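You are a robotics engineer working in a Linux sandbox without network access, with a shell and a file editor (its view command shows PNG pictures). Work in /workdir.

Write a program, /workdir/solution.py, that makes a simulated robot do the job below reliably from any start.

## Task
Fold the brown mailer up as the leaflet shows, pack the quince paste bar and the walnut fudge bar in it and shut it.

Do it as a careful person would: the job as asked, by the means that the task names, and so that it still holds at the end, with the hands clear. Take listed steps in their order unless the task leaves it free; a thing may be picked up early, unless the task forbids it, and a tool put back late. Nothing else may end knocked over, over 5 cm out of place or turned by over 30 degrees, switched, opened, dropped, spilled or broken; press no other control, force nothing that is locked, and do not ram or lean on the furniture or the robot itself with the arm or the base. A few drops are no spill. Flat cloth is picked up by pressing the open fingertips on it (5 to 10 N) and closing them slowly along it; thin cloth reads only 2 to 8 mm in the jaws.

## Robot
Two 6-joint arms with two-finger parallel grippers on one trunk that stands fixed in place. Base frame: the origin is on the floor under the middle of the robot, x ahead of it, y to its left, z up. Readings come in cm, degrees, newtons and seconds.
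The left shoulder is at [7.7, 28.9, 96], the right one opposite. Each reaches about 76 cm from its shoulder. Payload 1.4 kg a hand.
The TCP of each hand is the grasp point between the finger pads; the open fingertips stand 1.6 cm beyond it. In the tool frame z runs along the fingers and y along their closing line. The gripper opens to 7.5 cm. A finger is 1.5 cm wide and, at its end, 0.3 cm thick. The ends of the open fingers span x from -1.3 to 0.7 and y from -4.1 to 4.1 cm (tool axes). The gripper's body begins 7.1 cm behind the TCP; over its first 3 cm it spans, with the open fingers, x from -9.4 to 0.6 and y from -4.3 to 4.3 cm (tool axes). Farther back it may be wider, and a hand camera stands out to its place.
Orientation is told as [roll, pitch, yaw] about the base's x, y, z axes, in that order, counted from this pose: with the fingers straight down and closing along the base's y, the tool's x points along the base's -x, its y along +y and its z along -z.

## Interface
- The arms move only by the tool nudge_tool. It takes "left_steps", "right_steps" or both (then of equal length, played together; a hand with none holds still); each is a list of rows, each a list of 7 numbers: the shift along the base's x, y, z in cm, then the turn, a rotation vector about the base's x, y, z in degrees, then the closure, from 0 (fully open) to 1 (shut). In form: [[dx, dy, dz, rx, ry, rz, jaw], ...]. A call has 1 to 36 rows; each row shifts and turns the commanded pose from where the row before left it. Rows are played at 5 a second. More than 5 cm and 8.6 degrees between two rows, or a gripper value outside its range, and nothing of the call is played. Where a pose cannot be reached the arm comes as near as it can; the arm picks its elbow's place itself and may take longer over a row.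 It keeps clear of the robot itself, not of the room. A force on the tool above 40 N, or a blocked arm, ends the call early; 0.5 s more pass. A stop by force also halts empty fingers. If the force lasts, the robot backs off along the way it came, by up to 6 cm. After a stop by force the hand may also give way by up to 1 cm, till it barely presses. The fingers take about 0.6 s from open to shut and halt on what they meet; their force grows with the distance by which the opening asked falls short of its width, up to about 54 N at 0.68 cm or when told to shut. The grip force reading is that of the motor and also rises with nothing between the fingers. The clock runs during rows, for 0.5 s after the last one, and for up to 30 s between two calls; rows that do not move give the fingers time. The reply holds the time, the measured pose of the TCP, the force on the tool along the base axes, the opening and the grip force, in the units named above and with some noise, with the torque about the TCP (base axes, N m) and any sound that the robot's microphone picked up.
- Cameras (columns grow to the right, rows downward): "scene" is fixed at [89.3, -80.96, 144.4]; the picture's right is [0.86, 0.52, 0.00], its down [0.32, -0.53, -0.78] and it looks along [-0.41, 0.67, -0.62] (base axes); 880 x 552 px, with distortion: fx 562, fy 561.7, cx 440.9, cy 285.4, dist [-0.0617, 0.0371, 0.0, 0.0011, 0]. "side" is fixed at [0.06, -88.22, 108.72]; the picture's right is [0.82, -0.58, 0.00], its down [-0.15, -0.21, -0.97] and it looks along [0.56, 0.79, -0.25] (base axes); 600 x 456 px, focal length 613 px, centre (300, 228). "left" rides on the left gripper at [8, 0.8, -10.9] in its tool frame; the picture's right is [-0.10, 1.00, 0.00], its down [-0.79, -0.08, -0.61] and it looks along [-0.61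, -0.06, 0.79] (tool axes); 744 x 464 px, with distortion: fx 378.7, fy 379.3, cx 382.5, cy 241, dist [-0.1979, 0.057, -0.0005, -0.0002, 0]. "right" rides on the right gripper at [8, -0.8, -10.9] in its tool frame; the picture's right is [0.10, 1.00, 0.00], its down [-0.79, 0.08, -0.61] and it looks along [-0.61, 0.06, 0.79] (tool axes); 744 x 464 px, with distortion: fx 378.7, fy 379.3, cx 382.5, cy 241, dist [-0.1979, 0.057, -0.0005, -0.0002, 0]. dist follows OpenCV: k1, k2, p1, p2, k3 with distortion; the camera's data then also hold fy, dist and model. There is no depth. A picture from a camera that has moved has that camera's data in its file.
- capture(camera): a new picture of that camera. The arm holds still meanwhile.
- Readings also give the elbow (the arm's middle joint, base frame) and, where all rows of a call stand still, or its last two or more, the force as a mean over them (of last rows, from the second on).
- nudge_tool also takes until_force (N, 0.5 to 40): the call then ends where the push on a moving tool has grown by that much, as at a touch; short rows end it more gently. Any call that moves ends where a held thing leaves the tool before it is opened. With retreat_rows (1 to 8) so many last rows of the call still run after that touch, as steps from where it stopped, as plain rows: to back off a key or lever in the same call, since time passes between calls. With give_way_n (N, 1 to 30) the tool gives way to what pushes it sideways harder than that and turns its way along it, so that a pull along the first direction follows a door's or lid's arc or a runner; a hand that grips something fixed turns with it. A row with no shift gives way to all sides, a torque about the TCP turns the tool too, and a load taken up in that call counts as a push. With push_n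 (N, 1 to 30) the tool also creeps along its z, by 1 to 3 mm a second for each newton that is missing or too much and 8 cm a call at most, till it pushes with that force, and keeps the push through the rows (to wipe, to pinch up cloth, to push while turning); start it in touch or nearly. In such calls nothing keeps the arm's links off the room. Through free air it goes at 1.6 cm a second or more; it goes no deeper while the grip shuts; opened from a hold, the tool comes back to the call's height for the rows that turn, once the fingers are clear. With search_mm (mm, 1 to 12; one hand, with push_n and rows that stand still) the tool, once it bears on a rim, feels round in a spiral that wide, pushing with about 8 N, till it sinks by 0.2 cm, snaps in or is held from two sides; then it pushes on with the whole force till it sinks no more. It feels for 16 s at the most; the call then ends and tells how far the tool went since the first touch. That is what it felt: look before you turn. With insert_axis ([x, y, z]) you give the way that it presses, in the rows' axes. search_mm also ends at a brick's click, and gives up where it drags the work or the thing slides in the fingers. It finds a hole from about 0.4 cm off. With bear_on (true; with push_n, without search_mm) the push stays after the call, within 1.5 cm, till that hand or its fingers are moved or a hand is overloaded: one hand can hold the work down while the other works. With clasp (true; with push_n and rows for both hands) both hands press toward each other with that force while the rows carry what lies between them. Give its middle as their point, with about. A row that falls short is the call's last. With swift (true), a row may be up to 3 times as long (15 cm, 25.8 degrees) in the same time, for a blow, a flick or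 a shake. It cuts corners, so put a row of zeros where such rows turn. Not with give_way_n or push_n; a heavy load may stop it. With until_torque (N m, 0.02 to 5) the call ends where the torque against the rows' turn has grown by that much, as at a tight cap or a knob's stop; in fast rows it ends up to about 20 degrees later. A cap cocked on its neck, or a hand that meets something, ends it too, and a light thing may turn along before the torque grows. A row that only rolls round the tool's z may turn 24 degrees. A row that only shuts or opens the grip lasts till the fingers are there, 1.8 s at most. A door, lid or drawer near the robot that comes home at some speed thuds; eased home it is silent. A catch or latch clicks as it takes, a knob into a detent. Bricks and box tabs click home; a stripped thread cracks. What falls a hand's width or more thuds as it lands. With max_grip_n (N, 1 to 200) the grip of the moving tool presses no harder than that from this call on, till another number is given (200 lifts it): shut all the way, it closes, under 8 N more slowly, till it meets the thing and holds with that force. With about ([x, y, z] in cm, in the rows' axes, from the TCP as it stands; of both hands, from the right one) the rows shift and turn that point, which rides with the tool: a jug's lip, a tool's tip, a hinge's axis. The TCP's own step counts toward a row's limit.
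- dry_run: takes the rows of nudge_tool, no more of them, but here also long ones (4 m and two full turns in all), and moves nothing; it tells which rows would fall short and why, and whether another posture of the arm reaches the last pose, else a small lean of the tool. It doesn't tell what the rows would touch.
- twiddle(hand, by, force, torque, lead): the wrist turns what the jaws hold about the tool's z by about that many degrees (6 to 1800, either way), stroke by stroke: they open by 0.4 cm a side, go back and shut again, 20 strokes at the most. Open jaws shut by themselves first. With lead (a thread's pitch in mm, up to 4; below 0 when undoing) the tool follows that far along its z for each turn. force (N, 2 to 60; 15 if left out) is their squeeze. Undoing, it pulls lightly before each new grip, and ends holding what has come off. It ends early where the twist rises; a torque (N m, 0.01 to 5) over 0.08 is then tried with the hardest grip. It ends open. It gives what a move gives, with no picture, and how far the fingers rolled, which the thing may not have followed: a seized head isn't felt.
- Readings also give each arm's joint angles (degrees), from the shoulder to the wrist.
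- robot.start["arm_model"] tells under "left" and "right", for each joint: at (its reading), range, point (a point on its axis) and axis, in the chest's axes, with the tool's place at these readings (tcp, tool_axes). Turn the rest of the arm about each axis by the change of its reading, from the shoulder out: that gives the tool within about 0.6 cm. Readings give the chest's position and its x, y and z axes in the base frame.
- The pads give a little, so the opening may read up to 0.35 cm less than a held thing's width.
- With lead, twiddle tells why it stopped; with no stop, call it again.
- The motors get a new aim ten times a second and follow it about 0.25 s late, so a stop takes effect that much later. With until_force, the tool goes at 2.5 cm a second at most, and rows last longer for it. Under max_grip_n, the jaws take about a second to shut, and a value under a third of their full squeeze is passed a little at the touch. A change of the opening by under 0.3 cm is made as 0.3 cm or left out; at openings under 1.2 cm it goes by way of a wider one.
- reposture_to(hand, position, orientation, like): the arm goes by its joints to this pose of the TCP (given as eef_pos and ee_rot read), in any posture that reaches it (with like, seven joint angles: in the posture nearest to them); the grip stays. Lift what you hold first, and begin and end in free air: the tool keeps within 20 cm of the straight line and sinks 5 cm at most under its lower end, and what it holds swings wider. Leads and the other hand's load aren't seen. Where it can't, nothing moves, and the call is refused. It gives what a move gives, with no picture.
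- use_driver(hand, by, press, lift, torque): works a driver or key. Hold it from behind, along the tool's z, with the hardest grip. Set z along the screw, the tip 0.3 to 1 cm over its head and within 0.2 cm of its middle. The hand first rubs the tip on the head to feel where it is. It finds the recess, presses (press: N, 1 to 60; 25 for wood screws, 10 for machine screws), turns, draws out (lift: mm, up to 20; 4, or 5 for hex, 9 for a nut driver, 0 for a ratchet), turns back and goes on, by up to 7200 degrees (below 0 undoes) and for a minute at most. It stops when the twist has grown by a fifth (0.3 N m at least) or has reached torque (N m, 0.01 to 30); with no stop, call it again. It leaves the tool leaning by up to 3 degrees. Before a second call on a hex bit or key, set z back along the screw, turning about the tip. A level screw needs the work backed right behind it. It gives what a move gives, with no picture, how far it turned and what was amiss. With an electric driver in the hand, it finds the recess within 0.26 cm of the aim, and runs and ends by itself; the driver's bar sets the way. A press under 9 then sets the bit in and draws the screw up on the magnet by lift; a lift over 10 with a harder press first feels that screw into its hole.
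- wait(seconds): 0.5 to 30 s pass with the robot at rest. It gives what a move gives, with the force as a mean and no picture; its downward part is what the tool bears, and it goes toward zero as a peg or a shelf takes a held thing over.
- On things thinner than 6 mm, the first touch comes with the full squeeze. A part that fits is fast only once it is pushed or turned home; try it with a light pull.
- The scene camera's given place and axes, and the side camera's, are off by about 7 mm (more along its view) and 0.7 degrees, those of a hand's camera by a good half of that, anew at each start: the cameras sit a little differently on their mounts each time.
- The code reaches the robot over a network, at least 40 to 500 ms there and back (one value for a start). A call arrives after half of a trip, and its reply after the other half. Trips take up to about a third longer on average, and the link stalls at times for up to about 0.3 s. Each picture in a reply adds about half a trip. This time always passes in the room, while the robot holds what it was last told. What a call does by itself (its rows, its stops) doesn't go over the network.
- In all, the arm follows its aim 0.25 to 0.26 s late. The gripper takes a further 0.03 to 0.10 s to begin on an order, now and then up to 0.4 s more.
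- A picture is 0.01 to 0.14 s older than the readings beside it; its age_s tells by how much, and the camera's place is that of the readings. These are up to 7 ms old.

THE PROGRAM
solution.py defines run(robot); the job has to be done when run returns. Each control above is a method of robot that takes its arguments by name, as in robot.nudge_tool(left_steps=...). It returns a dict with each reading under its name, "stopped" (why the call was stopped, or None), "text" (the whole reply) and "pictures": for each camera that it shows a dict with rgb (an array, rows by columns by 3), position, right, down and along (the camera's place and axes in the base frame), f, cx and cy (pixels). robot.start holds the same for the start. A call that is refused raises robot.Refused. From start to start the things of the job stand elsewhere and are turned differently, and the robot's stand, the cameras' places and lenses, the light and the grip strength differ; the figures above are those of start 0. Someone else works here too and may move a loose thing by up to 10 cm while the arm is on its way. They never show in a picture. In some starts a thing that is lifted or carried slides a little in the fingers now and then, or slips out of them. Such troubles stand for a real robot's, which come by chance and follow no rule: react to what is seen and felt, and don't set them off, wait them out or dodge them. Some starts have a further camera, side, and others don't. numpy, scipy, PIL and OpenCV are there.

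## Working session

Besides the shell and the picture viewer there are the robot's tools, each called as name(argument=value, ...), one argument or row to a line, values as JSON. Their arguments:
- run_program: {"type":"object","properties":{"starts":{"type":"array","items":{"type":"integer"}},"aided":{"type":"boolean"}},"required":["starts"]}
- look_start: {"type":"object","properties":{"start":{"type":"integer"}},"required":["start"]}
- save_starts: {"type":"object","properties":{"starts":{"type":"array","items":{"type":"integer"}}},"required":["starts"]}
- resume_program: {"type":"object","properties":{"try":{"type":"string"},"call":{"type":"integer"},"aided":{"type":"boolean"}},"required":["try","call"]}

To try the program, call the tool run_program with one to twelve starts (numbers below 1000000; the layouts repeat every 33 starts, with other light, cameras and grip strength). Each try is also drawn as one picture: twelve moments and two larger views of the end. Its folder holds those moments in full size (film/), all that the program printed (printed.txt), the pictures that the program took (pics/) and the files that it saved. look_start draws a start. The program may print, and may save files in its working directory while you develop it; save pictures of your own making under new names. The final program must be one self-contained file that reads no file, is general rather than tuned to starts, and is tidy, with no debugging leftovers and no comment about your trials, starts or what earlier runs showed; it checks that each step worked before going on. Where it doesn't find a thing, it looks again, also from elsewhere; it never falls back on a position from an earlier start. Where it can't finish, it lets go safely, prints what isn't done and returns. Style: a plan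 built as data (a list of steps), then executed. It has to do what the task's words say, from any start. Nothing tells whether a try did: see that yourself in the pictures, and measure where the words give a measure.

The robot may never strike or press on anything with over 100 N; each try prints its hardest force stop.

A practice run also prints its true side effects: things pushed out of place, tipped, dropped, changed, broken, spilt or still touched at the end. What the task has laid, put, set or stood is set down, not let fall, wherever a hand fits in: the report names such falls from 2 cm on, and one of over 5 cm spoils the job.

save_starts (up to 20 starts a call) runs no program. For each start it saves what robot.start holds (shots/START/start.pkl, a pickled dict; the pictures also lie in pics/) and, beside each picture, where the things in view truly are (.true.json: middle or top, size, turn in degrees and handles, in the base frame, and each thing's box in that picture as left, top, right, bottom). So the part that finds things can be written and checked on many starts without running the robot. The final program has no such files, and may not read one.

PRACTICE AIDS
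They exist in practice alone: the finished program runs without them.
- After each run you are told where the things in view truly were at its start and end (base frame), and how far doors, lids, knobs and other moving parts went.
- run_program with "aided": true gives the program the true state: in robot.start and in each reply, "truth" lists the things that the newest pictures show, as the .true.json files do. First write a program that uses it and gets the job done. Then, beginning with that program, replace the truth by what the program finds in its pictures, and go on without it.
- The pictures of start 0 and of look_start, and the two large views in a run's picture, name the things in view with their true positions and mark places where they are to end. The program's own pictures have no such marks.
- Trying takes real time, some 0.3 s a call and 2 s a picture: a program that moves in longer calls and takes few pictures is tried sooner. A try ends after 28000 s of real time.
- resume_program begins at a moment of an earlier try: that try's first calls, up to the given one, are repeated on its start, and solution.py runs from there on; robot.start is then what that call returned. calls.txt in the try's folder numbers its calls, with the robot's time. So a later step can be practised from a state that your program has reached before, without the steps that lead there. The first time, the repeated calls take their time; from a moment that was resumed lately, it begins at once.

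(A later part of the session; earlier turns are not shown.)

```bash
cd /workdir; sed -n 1481,1850p solution.py
```

```text
            straighten_walls(body, hand)
        open_gap(body, creases[1:], 5, partial(pry_flap, body, hand))
        roll_flap(body, hand)
    close_wall(body, hand)
    stroke_wall(body, hand)
    if not body.heard("click"):
        stand_back(body)
    if doubled():
        press_wall(body, hand)
    belief.loosen(1, 4)
    if body.heard("click"):
        body.sounds.clear()
        body.done.add(f"{hand} lock")
        for name in (*creases, f"{hand} front ear", f"{hand} back ear"):
            belief.fix(name, 89.5)
        for name in ("front wall", "back wall"):
            belief.guess(name, 87, 2.5)


# ---------------------------------------------------------------- handling the bars

BAR_GRIP = 5
TABLE_GRID = np.moveaxis(np.mgrid[18:76:0.2, -66:60:0.2, TABLE:TABLE + 1][..., 0], 0, -1)
WORK_WIDTH = 37         # the folding needs the table clear this far to either side


@dataclass(frozen=True)
class Bar:
    """A kind of bar: its wrapper's colour, its size, and the height at which it is to lie in the box."""
    name: str
    colour: str
    size: tuple
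    shelf: float

    def sightings(self, picture):
        """The patches of its colour, size and pale label: for each how poor the view is, and its place (x, y, yaw)."""
        plane, likes = TABLE_GRID + UP * 0.62 * self.size[2], picture.likenesses(self.colour)
        masks = [sample(like, picture.project(plane)) > 0.5 for like in likes]
        for coloured, doubt in zip(masks, (0, 5, 200)):
            count, patches = cv2.connectedComponents(cv2.dilate(np.uint8(coloured), np.ones((13, 13), np.uint8)))
            for patch in (patches == number for number in range(1, count)):
                points = plane[coloured & patch]
                middle, sides, yaw = cv2.minAreaRect(points[:, :2].astype(np.float32))
                place = vec(*middle, yaw + 90 * (sides[1] > sides[0]))
                sight = turn(-UP * place) @ (picture.place[:3, 3] - (*middle, points[0, 2]))
                expected = self.size[:2] + self.size[2] * abs(sight[:2] / sight[2])
                whole = len(points) > 350 and masks[1][patch].sum() > 150 and points[:, 0].min() > plane[0, 0, 0]
                on_table = sample(picture.standing, picture.project(points)).mean() < 0.4
                label = self.rim(place, 0.3) + (TABLE + self.size[2]) * UP
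                labelled = np.mean(sample(likes[1], picture.project(label)) > 0.5) < 0.2
                if whole and on_table and labelled and (abs(np.sort(sides)[::-1] - expected) < (1.8, 1.2)).all():
                    cut = sample(picture.hidden, picture.project(self.rim(place) + points[0] * UP), 1).any()
                    yield np.linalg.norm(sight) + 100 * cut + doubt, place

    def find(self, pictures, near=None):
        """Its place on the table as the best view shows it, or None; with `near`, only around that place."""
        found = [(doubt, place) for picture in pictures for doubt, place in self.sightings(picture)
                 if near is None or np.linalg.norm((place - near)[:2]) < 15]
        return min(found, key=lambda sighting: sighting[0])[1] if found else None

    def lies_in(self, picture, box):
        """Whether a picture shows both its ends on its shelf in the box, and other colours beside it."""
        ends, beside = (block(along, across, [1]) * self.size + self.shelf * UP for along, across in (
            ((-0.45, -0.39, 0.39, 0.45), (-0.3, 0, 0.3)), (np.linspace(-0.4, 0.4, 5), (-0.75, 0.75))))
        return any(search([(picture, like, ends, beside)], box, (2.5, 2.5, 30), (0.5, 0.5, 6), 1)[1] > 0.65
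                   for like in picture.likenesses(self.colour))

    def rim(self, place, scale=1.0):
        corners = block(np.linspace(-0.5, 0.5, 7), (-0.5, 0.5), [0]) * self.size * scale
        return carry(pose(level(place), turn(UP * place)), corners)


QUINCE = Bar("quince paste bar", "red", (13.0, 4.6, 1.9), BOARD)
FUDGE = Bar("walnut fudge bar", "yellow", (12.5, 4.4, 1.7), BOARD + QUINCE.size[2])


def find_bar(body, bar):
    """Look for a bar in the last pictures and then from other places: around where it lay, and at last anywhere."""
    near, pictures = body.bars.get(bar), list(body.pictures)
    body.bars[bar] = bar.find(pictures, near)
    for side, x in product((150, 215), (50, 39)):
        if body.bars[bar] is None:
            body.travel({hand: viewpoint(vec(x, -s * 30, TABLE), bearing(-s * side), 44, 55)
                         for hand, s in SIDE.items()}, rest=1)
            pictures += [body.picture(camera) for camera in ("scene",) + HANDS]
            body.bars[bar] = bar.find(pictures[-3:], near)
    if body.bars[bar] is None:
        body.bars[bar] = bar.find(pictures)
    if body.bars[bar] is None:
        raise Trouble(f"the {bar.name} is not to be seen")
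    return body.bars[bar]


def bar_grips(body, hand, place, leans):
    """The ways to hold a bar across its middle that a hand reaches; the tool leans toward one end of it."""
    middle, end = vec(*place[:2], TABLE + 0.55), bearing(place[2])
    end = end * np.sign(end @ homeward(body, hand, middle))
    grips = [Aim(middle, leaning(lean, side * end, side * end), 0) for lean in leans for side in (1, -1)]
    return [grip for grip in grips if body.reaches({hand: [over_bar(grip), grip]}, margin=5)]


def over_bar(grip):
    """The aim from which the hand's camera sees the whole of a bar that it is about to take."""
    return grip.moved(9 * UP + 2 * grip.axes[:, 0] - 12 * level(grip.axes[:, 2]))


def rake(body, hand, place):
    """Hook both fingertips behind a bar that lies out of reach and draw it nearer."""
    middle = vec(*place[:2], TABLE + 0.6)
    home, across = homeward(body, hand, middle), bearing(place[2] + 90)
    way = unit(home + 0.5 * across * np.sign(across @ home))
    beyond = -(4.2 + 6 * abs(bearing(place[2]) @ way)) * way
    hook = Aim(middle, leaning(48, way, way), 0.3)
    body.travel({hand: hook.moved(7 * UP + 4 * way)})
    body.move({hand: [hook.moved(beyond + 3 * UP), hook.moved(beyond)]}, pace=1.5)
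    body.move({hand: hook.moved(9 * way, 1.5 * way)}, pace=1)
    ease_off(body, {hand: 7 * UP - 2 * way})


def apart(first, second):
    """How far two places of a bar are from each other, its turn included."""
    return np.linalg.norm([*(first - second)[:2], wrap(2 * (first - second)[2]) / 20])


def take_bar(body, bar, leans):
    """Go to a bar, looking twice more on the way, grip it lightly and lift it just off the table. Gives the hand."""
    place = find_bar(body, bar)
    hand = hand_toward(place)
    if not bar_grips(body, hand, place, leans):
        rake(body, hand, place)
        raise Trouble(f"the {bar.name} had to be drawn nearer first")
    for higher in (0, 5, 0, 3):
        grips = bar_grips(body, hand, place, leans)
        if not grips:
            break
        body.travel({hand: over_bar(grips[0]).moved(higher * UP)}, rest=1)
        seen = bar.find([body.picture(hand)], place)
        if seen is None:
            continue
        aimed, place = place, seen
        if apart(place, aimed) < 2.5:
            tool = turn(UP * wrap(2 * (place - aimed)[2]) / 2) @ grips[0].axes
            grip = Aim(vec(*place[:2], grips[0].point[2]), tool, 0)
            body.move({hand: grip.moved(3.5 * UP)}, rest=1)
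            last = bar.find([body.picture(hand)], place)
            if last is not None and apart(last, place) < 1.2:
                body.move({hand: grip}, pace=1.2)
                body.move({hand: replace(grip, jaw=1)}, rest=9, max_grip_n=BAR_GRIP)
                body.move({hand: replace(grip.moved(1.6 * UP), jaw=1)}, pace=1)
                body.bars[bar] = None
                still_held(body, hand, bar)
                return hand
    raise Trouble(f"the {bar.name} is not where it was seen")


def still_held(body, hand, bar):
    if abs(body.arms[hand].opening - bar.size[1]) > 0.6:
        raise Trouble(f"the {bar.name} is not in the jaws")


def set_bar_down(body, hand, bar, aim):
    """Lower a held bar till it rests, open the jaws a little and draw them out."""
    still_held(body, hand, bar)
    body.move({hand: [aim.moved(1.3 * UP), aim.moved(-0.2 * UP)]}, pace=1.2, rest=1)
    free = replace(aim, jaw=closure(bar.size[1] + 0.9))
    body.move({hand: free}, rest=3)
    body.move({hand: [free.moved(2.5 * UP), free.moved(9 * UP)]}, pace=1.5)


def room_around(body, bar, place):
    """How far a bar at this place lies from the blank's way to where it is folded, and from the room for folding."""
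    rim = bar.rim(place)
    card = np.vstack([panel.rim[::3] for panel in PANELS.values()])
    swept = np.vstack([carry(pose(level(there), turn(UP * there)), card)
                       for there in np.linspace(body.belief.place, crosswise(body), 9)])
    return min(np.linalg.norm(rim[:, None] - swept, axis=2).min() - 1, abs(rim[:, 1]).min() - WORK_WIDTH)


def out_of_the_way(body, bar):
    place = body.bars.get(bar)
    if place is None or room_around(body, bar, place) < -0.5:
        return False
    return bool(bar_grips(body, hand_toward(place), place, [20]))


def clear_bar(body, bar):
    """Put a bar aside where it is clear of the folding, unless it lies so already."""
    find_bar(body, bar)
    if out_of_the_way(body, bar):
        return
    hand = take_bar(body, bar, (20, 30, 5, -10))
    held = body.arms[hand].aim
    spots = [vec(x, -SIDE[hand] * y, 0) for y in (42, 45, 48) for x in (43, 47)]
    spot = max(spots, key=lambda place: min(room_around(body, bar, place), 2))
    heading = np.degrees(np.arctan2(held.axes[1, 0], held.axes[0, 0]))
    aside = Aim(vec(*spot[:2], TABLE + 0.55), turn(UP * wrap(180 - heading)) @ held.axes, 1)
    body.travel({hand: aside.moved(1.3 * UP)}, pace=2)
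    set_bar_down(body, hand, bar, aside)
    body.bars[bar] = spot


def seen_in_box(body, bar, hand):
    """Look down into the box, whose place has just been seen, for a bar."""
    body.travel({hand: viewpoint(body.at(0, -3, 2), body.way(SIDE[hand] * 0.95, -0.3, 0), 28, 62)}, rest=1)
    if bar.lies_in(body.picture(hand), body.belief.place):
        body.done.add(bar)
    return bar in body.done


def pack_bar(body, bar):
    """Lay a bar lengthwise in the middle of the box, on whatever lies there already.

    It passes high enough over the side wall to clear it even if it has slid down in the fingers.
    """
    if body.bars[bar] is None:
        if seen_in_box(body, bar, "left"):
            return
        stand_back(body)
    hand = take_bar(body, bar, [20])

    def holding(u, v, z):
        out = body.way(SIDE[hand], 0, 0)
        return Aim(body.at(SIDE[hand] * u, v, z), turn(body.way(11, 0, 0)) @ leaning(20, out, out), 1)

    body.travel({hand: holding(22, -3, 2), OTHER[hand]: watching(body, OTHER[hand], *VIEWS[0])}, pace=2)
    body.look(OTHER[hand])
    still_held(body, hand, bar)
    body.move({hand: [holding(20, -1.5, 10.5), holding(0, -1.5, 10.5)]}, pace=2)
    still_held(body, hand, bar)
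    body.move({hand: holding(0, -0.6, 6)}, pace=1.5)
    set_bar_down(body, hand, bar, holding(0, -0.2, bar.shelf + 0.55))
    body.move({hand: body.arms[hand].aim.moved(body.way(SIDE[hand] * 3, -2, 4))})
    stand_back(body)
    seen_in_box(body, bar, hand)


# ---------------------------------------------------------------- shutting the lid

def slanting(out, up, lean):
    """A tool that lies in a panel's plane and leans outward from `up`, its camera on the outer side."""
    along, across = -sin(lean) * out - cos(lean) * up, cos(lean) * out - sin(lean) * up
    return np.stack([across, np.cross(along, across), along], 1)


def tuck_grip(body, hand, tuck, lid, press=0.0, jaw=1):
    """The aim at which a hand pinches the tuck flap and presses down through the lid, so that the box stays put."""
    place = body.panel("tuck flap", {"tuck flap": max(tuck, 8 - lid), "lid": lid})
    tool = slanting(place[:3, 0] * SIDE[hand], place[:3, 1], 38)
    return Aim(carry(place, spot("tuck flap", 1.6, 0)), tool, jaw, -press * UP)


def pinch_tuck(body, hand):
    angles = body.belief.angle("tuck flap"), body.belief.angle("lid")
    first = tuck_grip(body, hand, *angles, jaw=0.4)
    body.travel({hand: withdrawn(first, 6).moved(body.way(SIDE[hand] * 10, 0, 0))})
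    body.move({hand: [withdrawn(first, 6), first]}, pace=1.5)
    body.move({hand: tuck_grip(body, hand, *angles)}, rest=4, max_grip_n=20)


def release_tuck(body, hand, tuck, lid):
    body.move({hand: [tuck_grip(body, hand, tuck, lid), tuck_grip(body, hand, tuck, lid, jaw=0.6)]}, pace=0.5, rest=2)
    clear = withdrawn(body.arms[hand].aim, 7)
    body.move({hand: [clear, clear.moved(body.way(SIDE[hand] * 15, -4, 0))]})
    body.belief.guess("tuck flap", tuck, 8)
    body.belief.guess("lid", lid, 8)


def fold_wing(body, hand):
    """Sweep a wing forward and squeeze it against the lid, so far that it springs back to square."""
    name, holder, place = f"{hand} wing", OTHER[hand], body.panel("lid", {"lid": 0})
    tool = slanting(place[:3, 0] * SIDE[hand], place[:3, 1], 60) @ turn(180 * UP)

    def fork(now, share, opening=None):
        point, opening = vec(SIDE[hand] * 12.3, 18.4, -0.2), opening or 2.3 + 4.1 * sin(np.clip(now, -20, 90))
        push = pressing(body, name, {name: now, "lid": 0}, point, tool)
        return replace(push, jaw=closure(opening), at=pad(tool, place[:3, 2], opening), force=push.force * share)

    pinch_tuck(body, holder)
    body.move({holder: tuck_grip(body, holder, 0, 0, 8)}, pace=0.5)
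    start = min(body.belief.angle(name) - 25, 60)
    first = fork(start, 0)
    body.travel({hand: withdrawn(first, 4.5)})
    body.move({hand: first})
    sweep = [fork(now, 0.6) for now in np.linspace(start + 35, 128, 6)]
    body.trace({hand: sweep + [fork(138, 0.5, 3.8), fork(150, 0.3, 2.3)]}, rest=1)
    body.wait(5)
    body.move({hand: [fork(130, 0.2, 4.5), fork(100, 0), fork(70, 0)]}, pace=0.8)
    body.move({hand: body.arms[hand].aim.moved(body.way(SIDE[hand] * 12, 0, 3))})
    release_tuck(body, holder, 0, 0)
    body.belief.guess(name, 90, 8)


def crease_tuck(body, hand="right"):
    """Bend the tuck flap forward past square."""
    pinch_tuck(body, hand)
    steps = np.linspace((body.belief.angle("tuck flap"), -3), (95, -15), 26)
    body.belief.guess("tuck flap", 45, 15)
    body.move({hand: [tuck_grip(body, hand, *step, 5.5) for step in steps]}, pace=0.5)
    body.wait(2.5)
    body.move({hand: tuck_grip(body, hand, 75, -8, 4)}, pace=0.5)
    release_tuck(body, hand, 52, 0)


def crease_lid(body, hand="right"):
    """Take the lid forward by its tuck flap, till its wings are in the box."""
    pinch_tuck(body, hand)
    body.trace({hand: [tuck_grip(body, hand, *step, 3) for step in ((48, 12), (45, 22), (42, 29), (38, 35))]}, rest=2)
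    body.wait(3)
    body.move({hand: tuck_grip(body, hand, 43, 26)}, pace=0.5)
    release_tuck(body, hand, 48, 16)


def back_box(body, hand):
    """Set a finger against the middle of the back wall, nudging the box a little to be sure of the touch."""
    out, back = body.way(SIDE[hand], 0, 0), body.way(0, 1, 0)
    tool = turn(UP * 17 * SIDE[hand]) @ turn(body.way(-8, 0, 0)) @ leaning(45, out, -out)
    touch = Aim(body.at(-SIDE[hand] * 1.5, 5, 4.6), tool, 1)
    body.travel({hand: touch.moved(14 * out + 3 * back + 2 * UP)})
    body.move({hand: [touch.moved(3 * out + 3.2 * back + UP), touch.moved(3 * back)]})
    body.move({hand: touch}, pace=0.4, rest=2)
    body.belief.state[Belief.PLACE] += back * min(0, body.local(body.arms[hand].tip())[1] - 5.8)
    with suppress(Trouble):     # the arm hides much of the box now
        body.look(shift=1, yaw=4)


def tuck_in(body, opening=3.7):
    """With one finger on the tuck flap and one on the lid, steer the flap inside the front wall and shut the lid."""
    hand = hand_toward(body.way(0, -1, 0))
    back_box(body, OTHER[hand])
    out, arm, backer = body.way(SIDE[hand], 0, 0), body.arms[hand], body.arms[OTHER[hand]]
    backing = replace(backer.aim, point=backer.tip())

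    def tool_for(lid):
        return turn(body.way(max(lid - 34, 12), 0, 0)) @ leaning(18, out, out)

    def fork(now, lid):
        place, tool = body.panel("tuck flap", {"tuck flap": now, "lid": lid}), tool_for(lid)
        push = np.interp(now, (55, 95), (0, 4.7)) * np.interp(lid, (58, 70), (1, 0.4))
        return Aim(carry(place, spot("tuck flap", 3.3, 0, 0.35)), tool, closure(opening), push * place[:3, 2],
                   pad(tool, body.way(0, -1, 0), opening))

    def cap(lid, push, opening=6.5):
        place, tool = body.panel("lid", {"lid": lid}), tool_for(min(lid, 70))
        return Aim(carry(place, spot("lid", 8.2, 0, 0.35)), tool, closure(opening), push * place[:3, 2],
                   pad(tool, UP, opening))

    def goes_in(steps):
        """Follow pairs of angles. The hand stops short if the flap's end comes down on the front wall."""
        forks = [fork(*step) for step in steps]
        body.trace({hand: forks, backer.name: [backing.moved(0, -0.7 * level(aim.force)) for aim in forks]}, rest=1)
        return arm.tip(arm.aim.at)[2] < forks[-1].point[2] + 1.4

    tuck, lid = body.belief.angle("tuck flap"), body.belief.angle("lid")
    first = fork(tuck - 15, lid) if lid < 72 else cap(71, 0, opening)
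    body.travel({hand: withdrawn(first, 4)})
    body.move({hand: first}, pace=1.5)
    bend = np.maximum([(54, 26), (59, 37), (67, 45), (80, 47), (91, 49), (99, 51), (105, 52)], (tuck, min(lid, 52)))
    lower = vec((109, 52), (113, 52), (113, 52), (113, 58), (111, 64), (108, 70), (108, 71))
    if not (lid >= 72 or goes_in([*bend, *lower]) or goes_in(lower + (8, 0))):
        raise Trouble("the tuck flap does not go in")
    body.move({hand: [cap(71, 2, opening), cap(72, 2)], backer.name: [backing, backing.moved(body.way(0, 1, 0))]},
              pace=0.5)
    body.move({hand: [cap(80, 3), cap(90, 4), cap(92, 10)]}, pace=0.5, rest=25)
    home = arm.tip(arm.aim.at)[2] < arm.aim.point[2] + 0.9
    for name, angle in (("lid", 91 if home else 65), ("tuck flap", 88 if home else 100)):
        body.belief.guess(name, angle, 1.5 if home else 12)
    ease_off(body, {hand: 8 * UP, backer.name: -8 * backing.axes[:, 2]})
    body.belief.loosen(1, 4)
```

run_program(
  starts=[221,222,223,224,225,226,227,228,229,230,231,232],
)

```text
start 221: the program ran to its end; ended at 1043 s after 518 calls; force stops 0; side effects: none; picture: runs/094_start221/film.png
truly, at the start (base frame, cm): brown mailer middle [45.1, -1.4, 74.1], turned -159.0 degrees; quince paste bar middle [36.0, 18.9, 74.9], turned 92.0 degrees; brown mailer inside top [45.3, -1.8, 74.3], turned -159.0 degrees; walnut fudge bar middle [45.2, -35.8, 74.8], turned -97.0 degrees; brown mailer right front ear middle [31.3, 2.4, 74.1], turned to -0.0 degrees (shut 90.0, open 0.0); brown mailer front wall middle [42.0, 6.7, 74.1], turned to 0.0 degrees (shut 90.0, open 0.0); neck gasket middle [37.6, -76.0, 74.3], turned -90.0 degrees; brown mailer right outer wall middle [33.6, -5.9, 74.1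], turned to -0.0 degrees (shut 90.0, open 0.0); brown mailer right wall top middle [30.4, -7.1, 74.1], turned to -0.0 degrees (shut 90.0, open 0.0); brown mailer right inner wall middle [27.3, -8.3, 74.1], turned to -0.0 degrees (shut 90.0, open 0.0); brown mailer left front ear middle [52.8, 10.7, 74.1], turned to -0.0 degrees (shut 90.0, open 0.0); brown mailer right back ear middle [37.5, -13.6, 74.1], turned to 0.0 degrees (shut 90.0, open 0.0); brown mailer left outer wall middle [56.7, 3.1, 74.1], turned to -0.0 degrees (shut 90.0, open 0.0); neck collar middle [37.6, -85.0, 74.4], turned -90.0 degrees; brown mailer back wall middle [48.3, -9.5, 74.1], turned to -0.0 degrees (shut 90.0, open 0.0); brown mailer left wall top middle [59.9, 4.3, 74.1], turned to 0.0 degrees (shut 90.0, open 0.0)
truly, at the end (base frame, cm): brown mailer middle [39.5, 0.4, 74.1], turned -88.0 degrees; quince paste bar middle [40.1, 0.6, 75.2], turned 91.0 degrees; brown mailer inside top [39.9, 0.4, 74.3], turned -88.0 degrees; walnut fudge bar middle [39.2, 1.1, 77.0], turned 92.0 degrees; brown mailer left wall top middle [39.1, 9.4, 80.2], turned to 92.9 degrees (shut 90.0, open 0.0); brown mailer right wall top middle [39.8, -8.7, 80.2], turned to 93.1 degrees (shut 90.0, open 0.0); brown mailer left front ear middle [36.0, 9.2, 77.1], turned to 89.5 degrees (shut 90.0, open 0.0); brown mailer left outer wall middle [39.1, 9.7, 77.2], turned to 89.6 degrees (shut 90.0, open 0.0); brown mailer left lid wing middle [39.3, 8.5, 77.8], turned to 92.2 degrees (shut 90.0, open 0.0); brown mailer left inner wall middle [39.2, 9.0, 77.2], turned to 86.4 degrees (shut 90.0, open 0.0); brown mailer right outer wall middle [39.8, -9.0, 77.2], turned to 89.6 degrees (shut 90.0, open 0.0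); brown mailer right lid wing middle [39.8, -7.9, 77.8], turned to 89.0 degrees (shut 90.0, open 0.0); brown mailer right inner wall middle [39.8, -8.3, 77.2], turned to 86.2 degrees (shut 90.0, open 0.0); brown mailer left back ear middle [42.2, 9.5, 77.0], turned to 89.5 degrees (shut 90.0, open 0.0); brown mailer right back ear middle [42.9, -8.5, 77.0], turned to 89.5 degrees (shut 90.0, open 0.0); brown mailer lid middle [39.5, 0.4, 80.0], turned to 91.5 degrees (shut 90.0, open 0.0)
truly, parts that move: brown mailer right front ear turns from 90 (shut) to 0 (open) degrees: -0 at the start, -37.3 to 158.1 on the way, 89.5 at the end; brown mailer front wall turns from 90 (shut) to 0 (open) degrees: 0 at the start, 0 to 151 on the way, 89.3 at the end; brown mailer right outer wall turns from 90 (shut) to 0 (open) degrees: -0 at the start, -0 to 90.4 on the way, 89.6 at the end; brown mailer right wall top turns from 90 (shut) to 0 (open) degrees: -0 at the start, -0 to 98.9 on the way, 93.1 at the end; brown mailer right inner wall turns from 90 (shut) to 0 (open) degrees: -0 at the start, -0 to 104.6 on the way, 86.2 at the end; brown mailer left front ear turns from 90 (shut) to 0 (open) degrees: -0 at the start, -37.3 to 156.9 on the way, 89.5 at the end; brown mailer right back ear turns from 90 (shut) to 0 (open) degrees: 0 at the start, -36.9 to 147.8 on the way, 89.5 at the end; brown mailer left outer wall turns from 90 (shut) to 0 (open) degrees: -0 at the start, -0.3 to 90.4 on the way, 89.6 at the end
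The mailer is folded, packed and shut.

start 222: the program ran to its end; ended at 1097 s after 579 calls; force stops 0; side effects: none; picture: runs/094_start222/film.png
truly, at the start (base frame, cm): brown mailer middle [41.2, 0.1, 74.1], turned 112.0 degrees; quince paste bar middle [46.5, 38.3, 74.9], turned 5.0 degrees; brown mailer inside top [40.8, -0.1, 74.3], turned 112.0 degrees; walnut fudge bar middle [31.2, -32.3, 74.8], turned -98.0 degrees; brown mailer left back ear middle [37.6, -13.8, 74.1], turned to 0.0 degrees (shut 90.0, open 0.0); brown mailer left lid wing middle [29.1, -16.2, 74.1], turned to 0.0 degrees (shut 90.0, open 0.0); brown mailer left outer wall middle [45.9, -11.4, 74.1], turned to -0.0 degrees (shut 90.0, open 0.0); brown mailer left wall top middle [47.2, -14.6, 74.1], turned to 0.0 degrees (shut 90.0, open 0.0); brown mailer right wall top middle [35.2, 14.7, 74.1], turned to 0.0 degrees (shut 90.0, open 0.0); brown mailer left inner wall middle [48.4, -17.6, 74.1], turned to 0.0 degrees (shut 90.0, open 0.0); brown mailer right inner wall middle [34.0, 17.8, 74.1], turned to 0.0 degrees (shut 90.0, open 0.0); brown mailer right outer wall middle [36.5, 11.5, 74.1], turned to -0.0 degrees (shut 90.0, open 0.0); brown mailer right back ear middle [28.9, 7.5, 74.1], turned to 0.0 degrees (shut 90.0, open 0.0); brown mailer back wall middle [33.1, -3.2, 74.1], turned to -0.0 degrees (shut 90.0, open 0.0); brown mailer lid middle [25.2, -6.5, 74.1], turned to -0.0 degrees (shut 90.0, open 0.0); brown mailer right lid wing middle [21.2, 3.2, 74.1], turned to 0.0 degrees (shut 90.0, open 0.0)
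truly, at the end (base frame, cm): brown mailer middle [38.7, -1.2, 74.1], turned -89.0 degrees; quince paste bar middle [39.2, -1.7, 75.2], turned -90.0 degrees; brown mailer inside top [39.1, -1.2, 74.3], turned -89.0 degrees; walnut fudge bar middle [38.7, -1.6, 77.0], turned -89.0 degrees; brown mailer left wall top middle [38.6, 7.8, 80.2], turned to 93.6 degrees (shut 90.0, open 0.0); brown mailer right wall top middle [38.8, -10.3, 80.2], turned to 92.8 degrees (shut 90.0, open 0.0); brown mailer left front ear middle [35.4, 7.7, 77.1], turned to 89.5 degrees (shut 90.0, open 0.0); brown mailer right front ear middle [35.6, -10.3, 77.1], turned to 89.5 degrees (shut 90.0, open 0.0); brown mailer left outer wall middle [38.6, 8.1, 77.2], turned to 89.6 degrees (shut 90.0, open 0.0); brown mailer left lid wing middle [38.6, 7.0, 77.8], turned to 89.0 degrees (shut 90.0, open 0.0); brown mailer left inner wall middle [38.6, 7.4, 77.2], turned to 85.8 degrees (shut 90.0, open 0.0); brown mailer right outer wall middle [38.8, -10.6, 77.2], turned to 89.6 degrees (shut 90.0, open 0.0); brown mailer right lid wing middle [38.8, -9.5, 77.8], turned to 89.0 degrees (shut 90.0, open 0.0); brown mailer right inner wall middle [38.8, -9.9, 77.2], turned to 86.5 degrees (shut 90.0, open 0.0); brown mailer left back ear middle [41.7, 7.8, 77.0], turned to 89.5 degrees (shut 90.0, open 0.0); brown mailer right back ear middle [41.9, -10.2, 77.0], turned to 89.5 degrees (shut 90.0, open 0.0)
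truly, parts that move: brown mailer left back ear turns from 90 (shut) to 0 (open) degrees: 0 at the start, -30.1 to 144.7 on the way, 89.5 at the end; brown mailer left lid wing turns from 90 (shut) to 0 (open) degrees: 0 at the start, -1.3 to 152.6 on the way, 89 at the end; brown mailer left outer wall turns from 90 (shut) to 0 (open) degrees: -0 at the start, -0.1 to 90.4 on the way, 89.6 at the end; brown mailer left wall top turns from 90 (shut) to 0 (open) degrees: 0 at the start, -1.6 to 99.4 on the way, 93.6 at the end; brown mailer right wall top turns from 90 (shut) to 0 (open) degrees: 0 at the start, -1.6 to 98.2 on the way, 92.8 at the end; brown mailer left inner wall turns from 90 (shut) to 0 (open) degrees: 0 at the start, -0.1 to 104.8 on the way, 85.8 at the end; brown mailer right inner wall turns from 90 (shut) to 0 (open) degrees: 0 at the start, 0 to 110.5 on the way, 86.5 at the end; brown mailer right outer wall turns from 90 (shut) to 0 (open) degrees: -0 at the start, -0 to 90.5 on the way, 89.6 at the end
The mailer is folded, packed and shut.

start 223: the program ran to its end; ended at 1024 s after 511 calls; force stops 0; side effects: none; picture: runs/094_start223/film.png
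truly, at the start (base frame, cm): brown mailer middle [32.4, 3.7, 74.1], turned -105.0 degrees; quince paste bar middle [38.8, 32.6, 74.9], turned -51.0 degrees; brown mailer inside top [32.8, 3.6, 74.3], turned -105.0 degrees; walnut fudge bar middle [50.3, -23.6, 74.8], turned 35.0 degrees; brown mailer left inner wall middle [37.3, 22.1, 74.1], turned to 0.0 degrees (shut 90.0, open 0.0); brown mailer left wall top middle [36.5, 18.9, 74.1], turned to 0.0 degrees (shut 90.0, open 0.0); brown mailer left outer wall middle [35.6, 15.7, 74.1], turned to -0.0 degrees (shut 90.0, open 0.0); brown mailer left front ear middle [27.1, 17.0, 74.1], turned to -0.0 degrees (shut 90.0, open 0.0); brown mailer left back ear middle [43.6, 12.6, 74.1], turned to 0.0 degrees (shut 90.0, open 0.0); brown mailer front wall middle [24.0, 5.9, 74.1], turned to 0.0 degrees (shut 90.0, open 0.0); level sleeve middle [47.6, -65.0, 77.5], turned -90.0 degrees; neck gasket middle [27.6, -71.0, 74.3], turned -90.0 degrees; riser tube middle [47.6, -71.0, 83.6], turned -90.0 degrees; brown mailer back wall middle [40.8, 1.4, 74.1], turned to -0.0 degrees (shut 90.0, open 0.0); brown mailer left lid wing middle [51.8, 9.3, 74.1], turned to 0.0 degrees (shut 90.0, open 0.0); brown mailer right inner wall middle [27.5, -14.8, 74.1], turned to 0.0 degrees (shut 90.0, open 0.0)
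truly, at the end (base frame, cm): brown mailer middle [39.3, 0.6, 74.1], turned -89.0 degrees; quince paste bar middle [40.1, 0.5, 75.2], turned -90.0 degrees; brown mailer inside top [39.7, 0.6, 74.3], turned -89.0 degrees; walnut fudge bar middle [39.2, 0.4, 77.0], turned 91.0 degrees; brown mailer left wall top middle [39.1, 9.6, 80.2], turned to 92.9 degrees (shut 90.0, open 0.0); brown mailer right wall top middle [39.5, -8.5, 80.2], turned to 92.9 degrees (shut 90.0, open 0.0); brown mailer left front ear middle [36.0, 9.5, 77.1], turned to 89.5 degrees (shut 90.0, open 0.0); brown mailer right front ear middle [36.3, -8.5, 77.1], turned to 89.5 degrees (shut 90.0, open 0.0); brown mailer left outer wall middle [39.1, 9.9, 77.2], turned to 89.6 degrees (shut 90.0, open 0.0); brown mailer left lid wing middle [39.3, 8.8, 77.8], turned to 89.0 degrees (shut 90.0, open 0.0); brown mailer left inner wall middle [39.2, 9.2, 77.2], turned to 86.4 degrees (shut 90.0, open 0.0); brown mailer right outer wall middle [39.5, -8.8, 77.2], turned to 89.6 degrees (shut 90.0, open 0.0); brown mailer right lid wing middle [39.6, -7.7, 77.8], turned to 89.0 degrees (shut 90.0, open 0.0); brown mailer right inner wall middle [39.5, -8.1, 77.2], turned to 86.5 degrees (shut 90.0, open 0.0); brown mailer left back ear middle [42.2, 9.6, 77.0], turned to 89.5 degrees (shut 90.0, open 0.0); brown mailer right back ear middle [42.6, -8.4, 77.0], turned to 89.5 degrees (shut 90.0, open 0.0)
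truly, parts that move: brown mailer left inner wall turns from 90 (shut) to 0 (open) degrees: 0 at the start, 0 to 105.4 on the way, 86.4 at the end; brown mailer left wall top turns from 90 (shut) to 0 (open) degrees: 0 at the start, -1.2 to 99.4 on the way, 92.9 at the end; brown mailer left outer wall turns from 90 (shut) to 0 (open) degrees: -0 at the start, -0.1 to 90.4 on the way, 89.6 at the end; brown mailer left front ear turns from 90 (shut) to 0 (open) degrees: -0 at the start, -25.6 to 155.3 on the way, 89.5 at the end; brown mailer left back ear turns from 90 (shut) to 0 (open) degrees: 0 at the start, -25.4 to 149.1 on the way, 89.5 at the end; brown mailer front wall turns from 90 (shut) to 0 (open) degrees: 0 at the start, 0 to 147.3 on the way, 89.3 at the end; brown mailer back wall turns from 90 (shut) to 0 (open) degrees: -0 at the start, -0 to 147 on the way, 90.9 at the end; brown mailer left lid wing turns from 90 (shut) to 0 (open) degrees: 0 at the start, -0.7 to 151 on the way, 89 at the end
The mailer is folded, packed and shut.

start 224: the program ran to its end; ended at 1009 s after 501 calls; force stops 0; side effects: none; picture: runs/094_start224/film.png
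truly, at the start (base frame, cm): brown mailer middle [36.6, -11.2, 74.1], turned -50.0 degrees; quince paste bar middle [36.6, 18.4, 74.9], turned -18.0 degrees; brown mailer inside top [36.9, -11.0, 74.3], turned -50.0 degrees; walnut fudge bar middle [42.4, -42.9, 74.8], turned 162.0 degrees; brown mailer left wall top middle [26.4, 0.8, 74.1], turned to 0.0 degrees (shut 90.0, open 0.0); brown mailer left outer wall middle [28.6, -1.8, 74.1], turned to -0.0 degrees (shut 90.0, open 0.0); brown mailer left inner wall middle [24.2, 3.4, 74.1], turned to 0.0 degrees (shut 90.0, open 0.0); brown mailer right front ear middle [37.5, -25.5, 74.1], turned to -0.0 degrees (shut 90.0, open 0.0); brown mailer front wall middle [30.0, -16.8, 74.1], turned to 0.0 degrees (shut 90.0, open 0.0); brown mailer left back ear middle [35.7, 3.1, 74.1], turned to 0.0 degrees (shut 90.0, open 0.0); brown mailer left front ear middle [22.6, -8.0, 74.1], turned to -0.0 degrees (shut 90.0, open 0.0); brown mailer right outer wall middle [44.6, -20.7, 74.1], turned to -0.0 degrees (shut 90.0, open 0.0); brown mailer right wall top middle [46.8, -23.2, 74.1], turned to 0.0 degrees (shut 90.0, open 0.0); brown mailer left lid wing middle [43.0, 8.0, 74.1], turned to 0.0 degrees (shut 90.0, open 0.0); brown mailer back wall middle [43.2, -5.6, 74.1], turned to -0.0 degrees (shut 90.0, open 0.0); brown mailer right inner wall middle [49.0, -25.8, 74.1], turned to 0.0 degrees (shut 90.0, open 0.0)
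truly, at the end (base frame, cm): brown mailer middle [40.1, 1.0, 74.1], turned -87.0 degrees; quince paste bar middle [40.8, 1.0, 75.2], turned -89.0 degrees; brown mailer inside top [40.5, 1.1, 74.3], turned -87.0 degrees; walnut fudge bar middle [39.9, 1.2, 77.0], turned -88.0 degrees; brown mailer left wall top middle [39.7, 10.0, 80.2], turned to 93.1 degrees (shut 90.0, open 0.0); brown mailer right wall top middle [40.6, -8.0, 80.2], turned to 93.1 degrees (shut 90.0, open 0.0); brown mailer left front ear middle [36.5, 9.9, 77.1], turned to 89.5 degrees (shut 90.0, open 0.0); brown mailer right front ear middle [37.4, -8.1, 77.1], turned to 89.5 degrees (shut 90.0, open 0.0); brown mailer left outer wall middle [39.7, 10.4, 77.2], turned to 89.6 degrees (shut 90.0, open 0.0); brown mailer left lid wing middle [39.8, 9.3, 77.8], turned to 89.0 degrees (shut 90.0, open 0.0); brown mailer left inner wall middle [39.7, 9.7, 77.2], turned to 86.2 degrees (shut 90.0, open 0.0); brown mailer right outer wall middle [40.6, -8.3, 77.2], turned to 89.6 degrees (shut 90.0, open 0.0); brown mailer right lid wing middle [40.6, -7.2, 77.8], turned to 89.0 degrees (shut 90.0, open 0.0); brown mailer right inner wall middle [40.5, -7.6, 77.2], turned to 86.2 degrees (shut 90.0, open 0.0); brown mailer left back ear middle [42.8, 10.2, 77.0], turned to 89.5 degrees (shut 90.0, open 0.0); brown mailer right back ear middle [43.7, -7.8, 77.0], turned to 89.5 degrees (shut 90.0, open 0.0)
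truly, parts that move: brown mailer left wall top turns from 90 (shut) to 0 (open) degrees: 0 at the start, -0.1 to 99.4 on the way, 93.1 at the end; brown mailer left outer wall turns from 90 (shut) to 0 (open) degrees: -0 at the start, -0.2 to 90.4 on the way, 89.6 at the end; brown mailer left inner wall turns from 90 (shut) to 0 (open) degrees: 0 at the start, -0.1 to 107.1 on the way, 86.2 at the end; brown mailer right front ear turns from 90 (shut) to 0 (open) degrees: -0 at the start, -22.7 to 155.1 on the way, 89.5 at the end; brown mailer front wall turns from 90 (shut) to 0 (open) degrees: 0 at the start, 0 to 146.3 on the way, 89.3 at the end; brown mailer left back ear turns from 90 (shut) to 0 (open) degrees: 0 at the start, -27.8 to 151.7 on the way, 89.5 at the end; brown mailer left front ear turns from 90 (shut) to 0 (open) degrees: -0 at the start, -22.7 to 151.1 on the way, 89.5 at the end; brown mailer right outer wall turns from 90 (shut) to 0 (open) degrees: -0 at the start, -0 to 90.5 on the way, 89.6 at the end
The mailer is folded, packed and shut.

start 225: the program ran to its end; ended at 1173 s after 527 calls; force stops 0; side effects: none; picture: runs/094_start225/film.png
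truly, at the start (base frame, cm): brown mailer middle [53.0, -10.8, 74.1], turned 51.0 degrees; quince paste bar middle [45.3, 20.6, 74.9], turned -72.0 degrees; brown mailer inside top [52.6, -10.5, 74.3], turned 51.0 degrees; walnut fudge bar middle [49.8, -38.0, 74.8], turned -87.0 degrees; neck gasket middle [32.6, -81.0, 74.3], turned -90.0 degrees; riser tube middle [52.6, -81.0, 83.6], turned -90.0 degrees; neck collar middle [32.6, -90.0, 74.4], turned -90.0 degrees; draining block middle [52.6, -81.0, 75.9], turned -90.0 degrees; brown mailer left inner wall middle [41.0, -25.6, 74.1], turned to 0.0 degrees (shut 90.0, open 0.0); gas charger middle [52.6, -86.5, 77.8], turned -90.0 degrees; brown mailer tuck flap middle [33.1, 5.2, 74.1], turned to -0.0 degrees (shut 90.0, open 0.0); brown mailer left wall top middle [43.1, -23.1, 74.1], turned to 0.0 degrees (shut 90.0, open 0.0); brown mailer right lid wing middle [46.0, 8.2, 74.1], turned to 0.0 degrees (shut 90.0, open 0.0)
truly, at the end (base frame, cm): brown mailer middle [39.2, 0.2, 74.1], turned -92.0 degrees; quince paste bar middle [39.7, 0.6, 75.2], turned -92.0 degrees; brown mailer inside top [39.6, 0.1, 74.3], turned -92.0 degrees; walnut fudge bar middle [39.1, 0.0, 77.0], turned 89.0 degrees; brown mailer right wall top middle [38.8, -8.9, 80.2], turned to 92.9 degrees (shut 90.0, open 0.0); brown mailer left wall top middle [39.5, 9.2, 80.2], turned to 92.9 degrees (shut 90.0, open 0.0); brown mailer right front ear middle [35.6, -8.7, 77.1], turned to 89.5 degrees (shut 90.0, open 0.0); brown mailer left front ear middle [36.3, 9.3, 77.1], turned to 89.5 degrees (shut 90.0, open 0.0); brown mailer right outer wall middle [38.8, -9.2, 77.2], turned to 89.6 degrees (shut 90.0, open 0.0);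 brown mailer right lid wing middle [38.9, -8.1, 77.8], turned to 89.0 degrees (shut 90.0, open 0.0); brown mailer left outer wall middle [39.5, 9.5, 77.2], turned to 89.6 degrees (shut 90.0, open 0.0); brown mailer left lid wing middle [39.6, 8.4, 77.8], turned to 89.4 degrees (shut 90.0, open 0.0); brown mailer right inner wall middle [38.8, -8.5, 77.2], turned to 86.4 degrees (shut 90.0, open 0.0); brown mailer left inner wall middle [39.5, 8.8, 77.2], turned to 86.4 degrees (shut 90.0, open 0.0); brown mailer right back ear middle [41.9, -9.0, 77.0], turned to 89.5 degrees (shut 90.0, open 0.0); brown mailer left back ear middle [42.6, 9.0, 77.0], turned to 89.5 degrees (shut 90.0, open 0.0)
truly, parts that move: brown mailer left inner wall turns from 90 (shut) to 0 (open) degrees: 0 at the start, 0 to 106.3 on the way, 86.4 at the end; brown mailer tuck flap turns from 90 (shut) to 0 (open) degrees: -0 at the start, -0 to 119.4 on the way, 88.1 at the end; brown mailer left wall top turns from 90 (shut) to 0 (open) degrees: 0 at the start, 0 to 99.5 on the way, 92.9 at the end; brown mailer right lid wing turns from 90 (shut) to 0 (open) degrees: 0 at the start, -1.5 to 150.8 on the way, 89 at the end; brown mailer left back ear turns from 90 (shut) to 0 (open) degrees: 0 at the start, -47.2 to 152 on the way, 89.5 at the end; brown mailer left outer wall turns from 90 (shut) to 0 (open) degrees: -0 at the start, -0.1 to 90.4 on the way, 89.6 at the end; brown mailer left lid wing turns from 90 (shut) to 0 (open) degrees: 0 at the start, -1.1 to 151.6 on the way, 89.4 at the end; brown mailer left front ear turns from 90 (shut) to 0 (open) degrees: -0 at the start, -16.2 to 151.7 on the way, 89.5 at the end
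The mailer is folded, packed and shut.

start 226: the program ran to its end; ended at 1048 s after 538 calls; force stops 0; side effects: none; picture: runs/094_start226/film.png
truly, at the start (base frame, cm): brown mailer middle [32.5, 0.9, 74.1], turned -91.0 degrees; quince paste bar middle [41.3, 28.5, 74.9], turned -173.0 degrees; brown mailer inside top [32.9, 0.9, 74.3], turned -91.0 degrees; walnut fudge bar middle [27.5, -36.7, 74.8], turned -40.0 degrees; brown mailer right outer wall middle [32.3, -11.5, 74.1], turned to -0.0 degrees (shut 90.0, open 0.0); brown mailer right wall top middle [32.2, -14.8, 74.1], turned to 0.0 degrees (shut 90.0, open 0.0); brown mailer right inner wall middle [32.1, -18.2, 74.1], turned to 0.0 degrees (shut 90.0, open 0.0); brown mailer right front ear middle [23.7, -10.4, 74.1], turned to -0.0 degrees (shut 90.0, open 0.0); brown mailer right back ear middle [40.9, -10.7, 74.1], turned to 0.0 degrees (shut 90.0, open 0.0); brown mailer front wall middle [23.9, 1.1, 74.1], turned to 0.0 degrees (shut 90.0, open 0.0); brown mailer back wall middle [41.3, 0.8, 74.1], turned to -0.0 degrees (shut 90.0, open 0.0); brown mailer right lid wing middle [49.6, -9.9, 74.1], turned to 0.0 degrees (shut 90.0, open 0.0); brown mailer lid middle [49.8, 0.6, 74.1], turned to -0.0 degrees (shut 90.0, open 0.0); brown mailer left inner wall middle [32.9, 20.1, 74.1], turned to 0.0 degrees (shut 90.0, open 0.0); brown mailer left outer wall middle [32.8, 13.3, 74.1], turned to -0.0 degrees (shut 90.0, open 0.0); brown mailer left front ear middle [24.2, 12.6, 74.1], turned to -0.0 degrees (shut 90.0, open 0.0)
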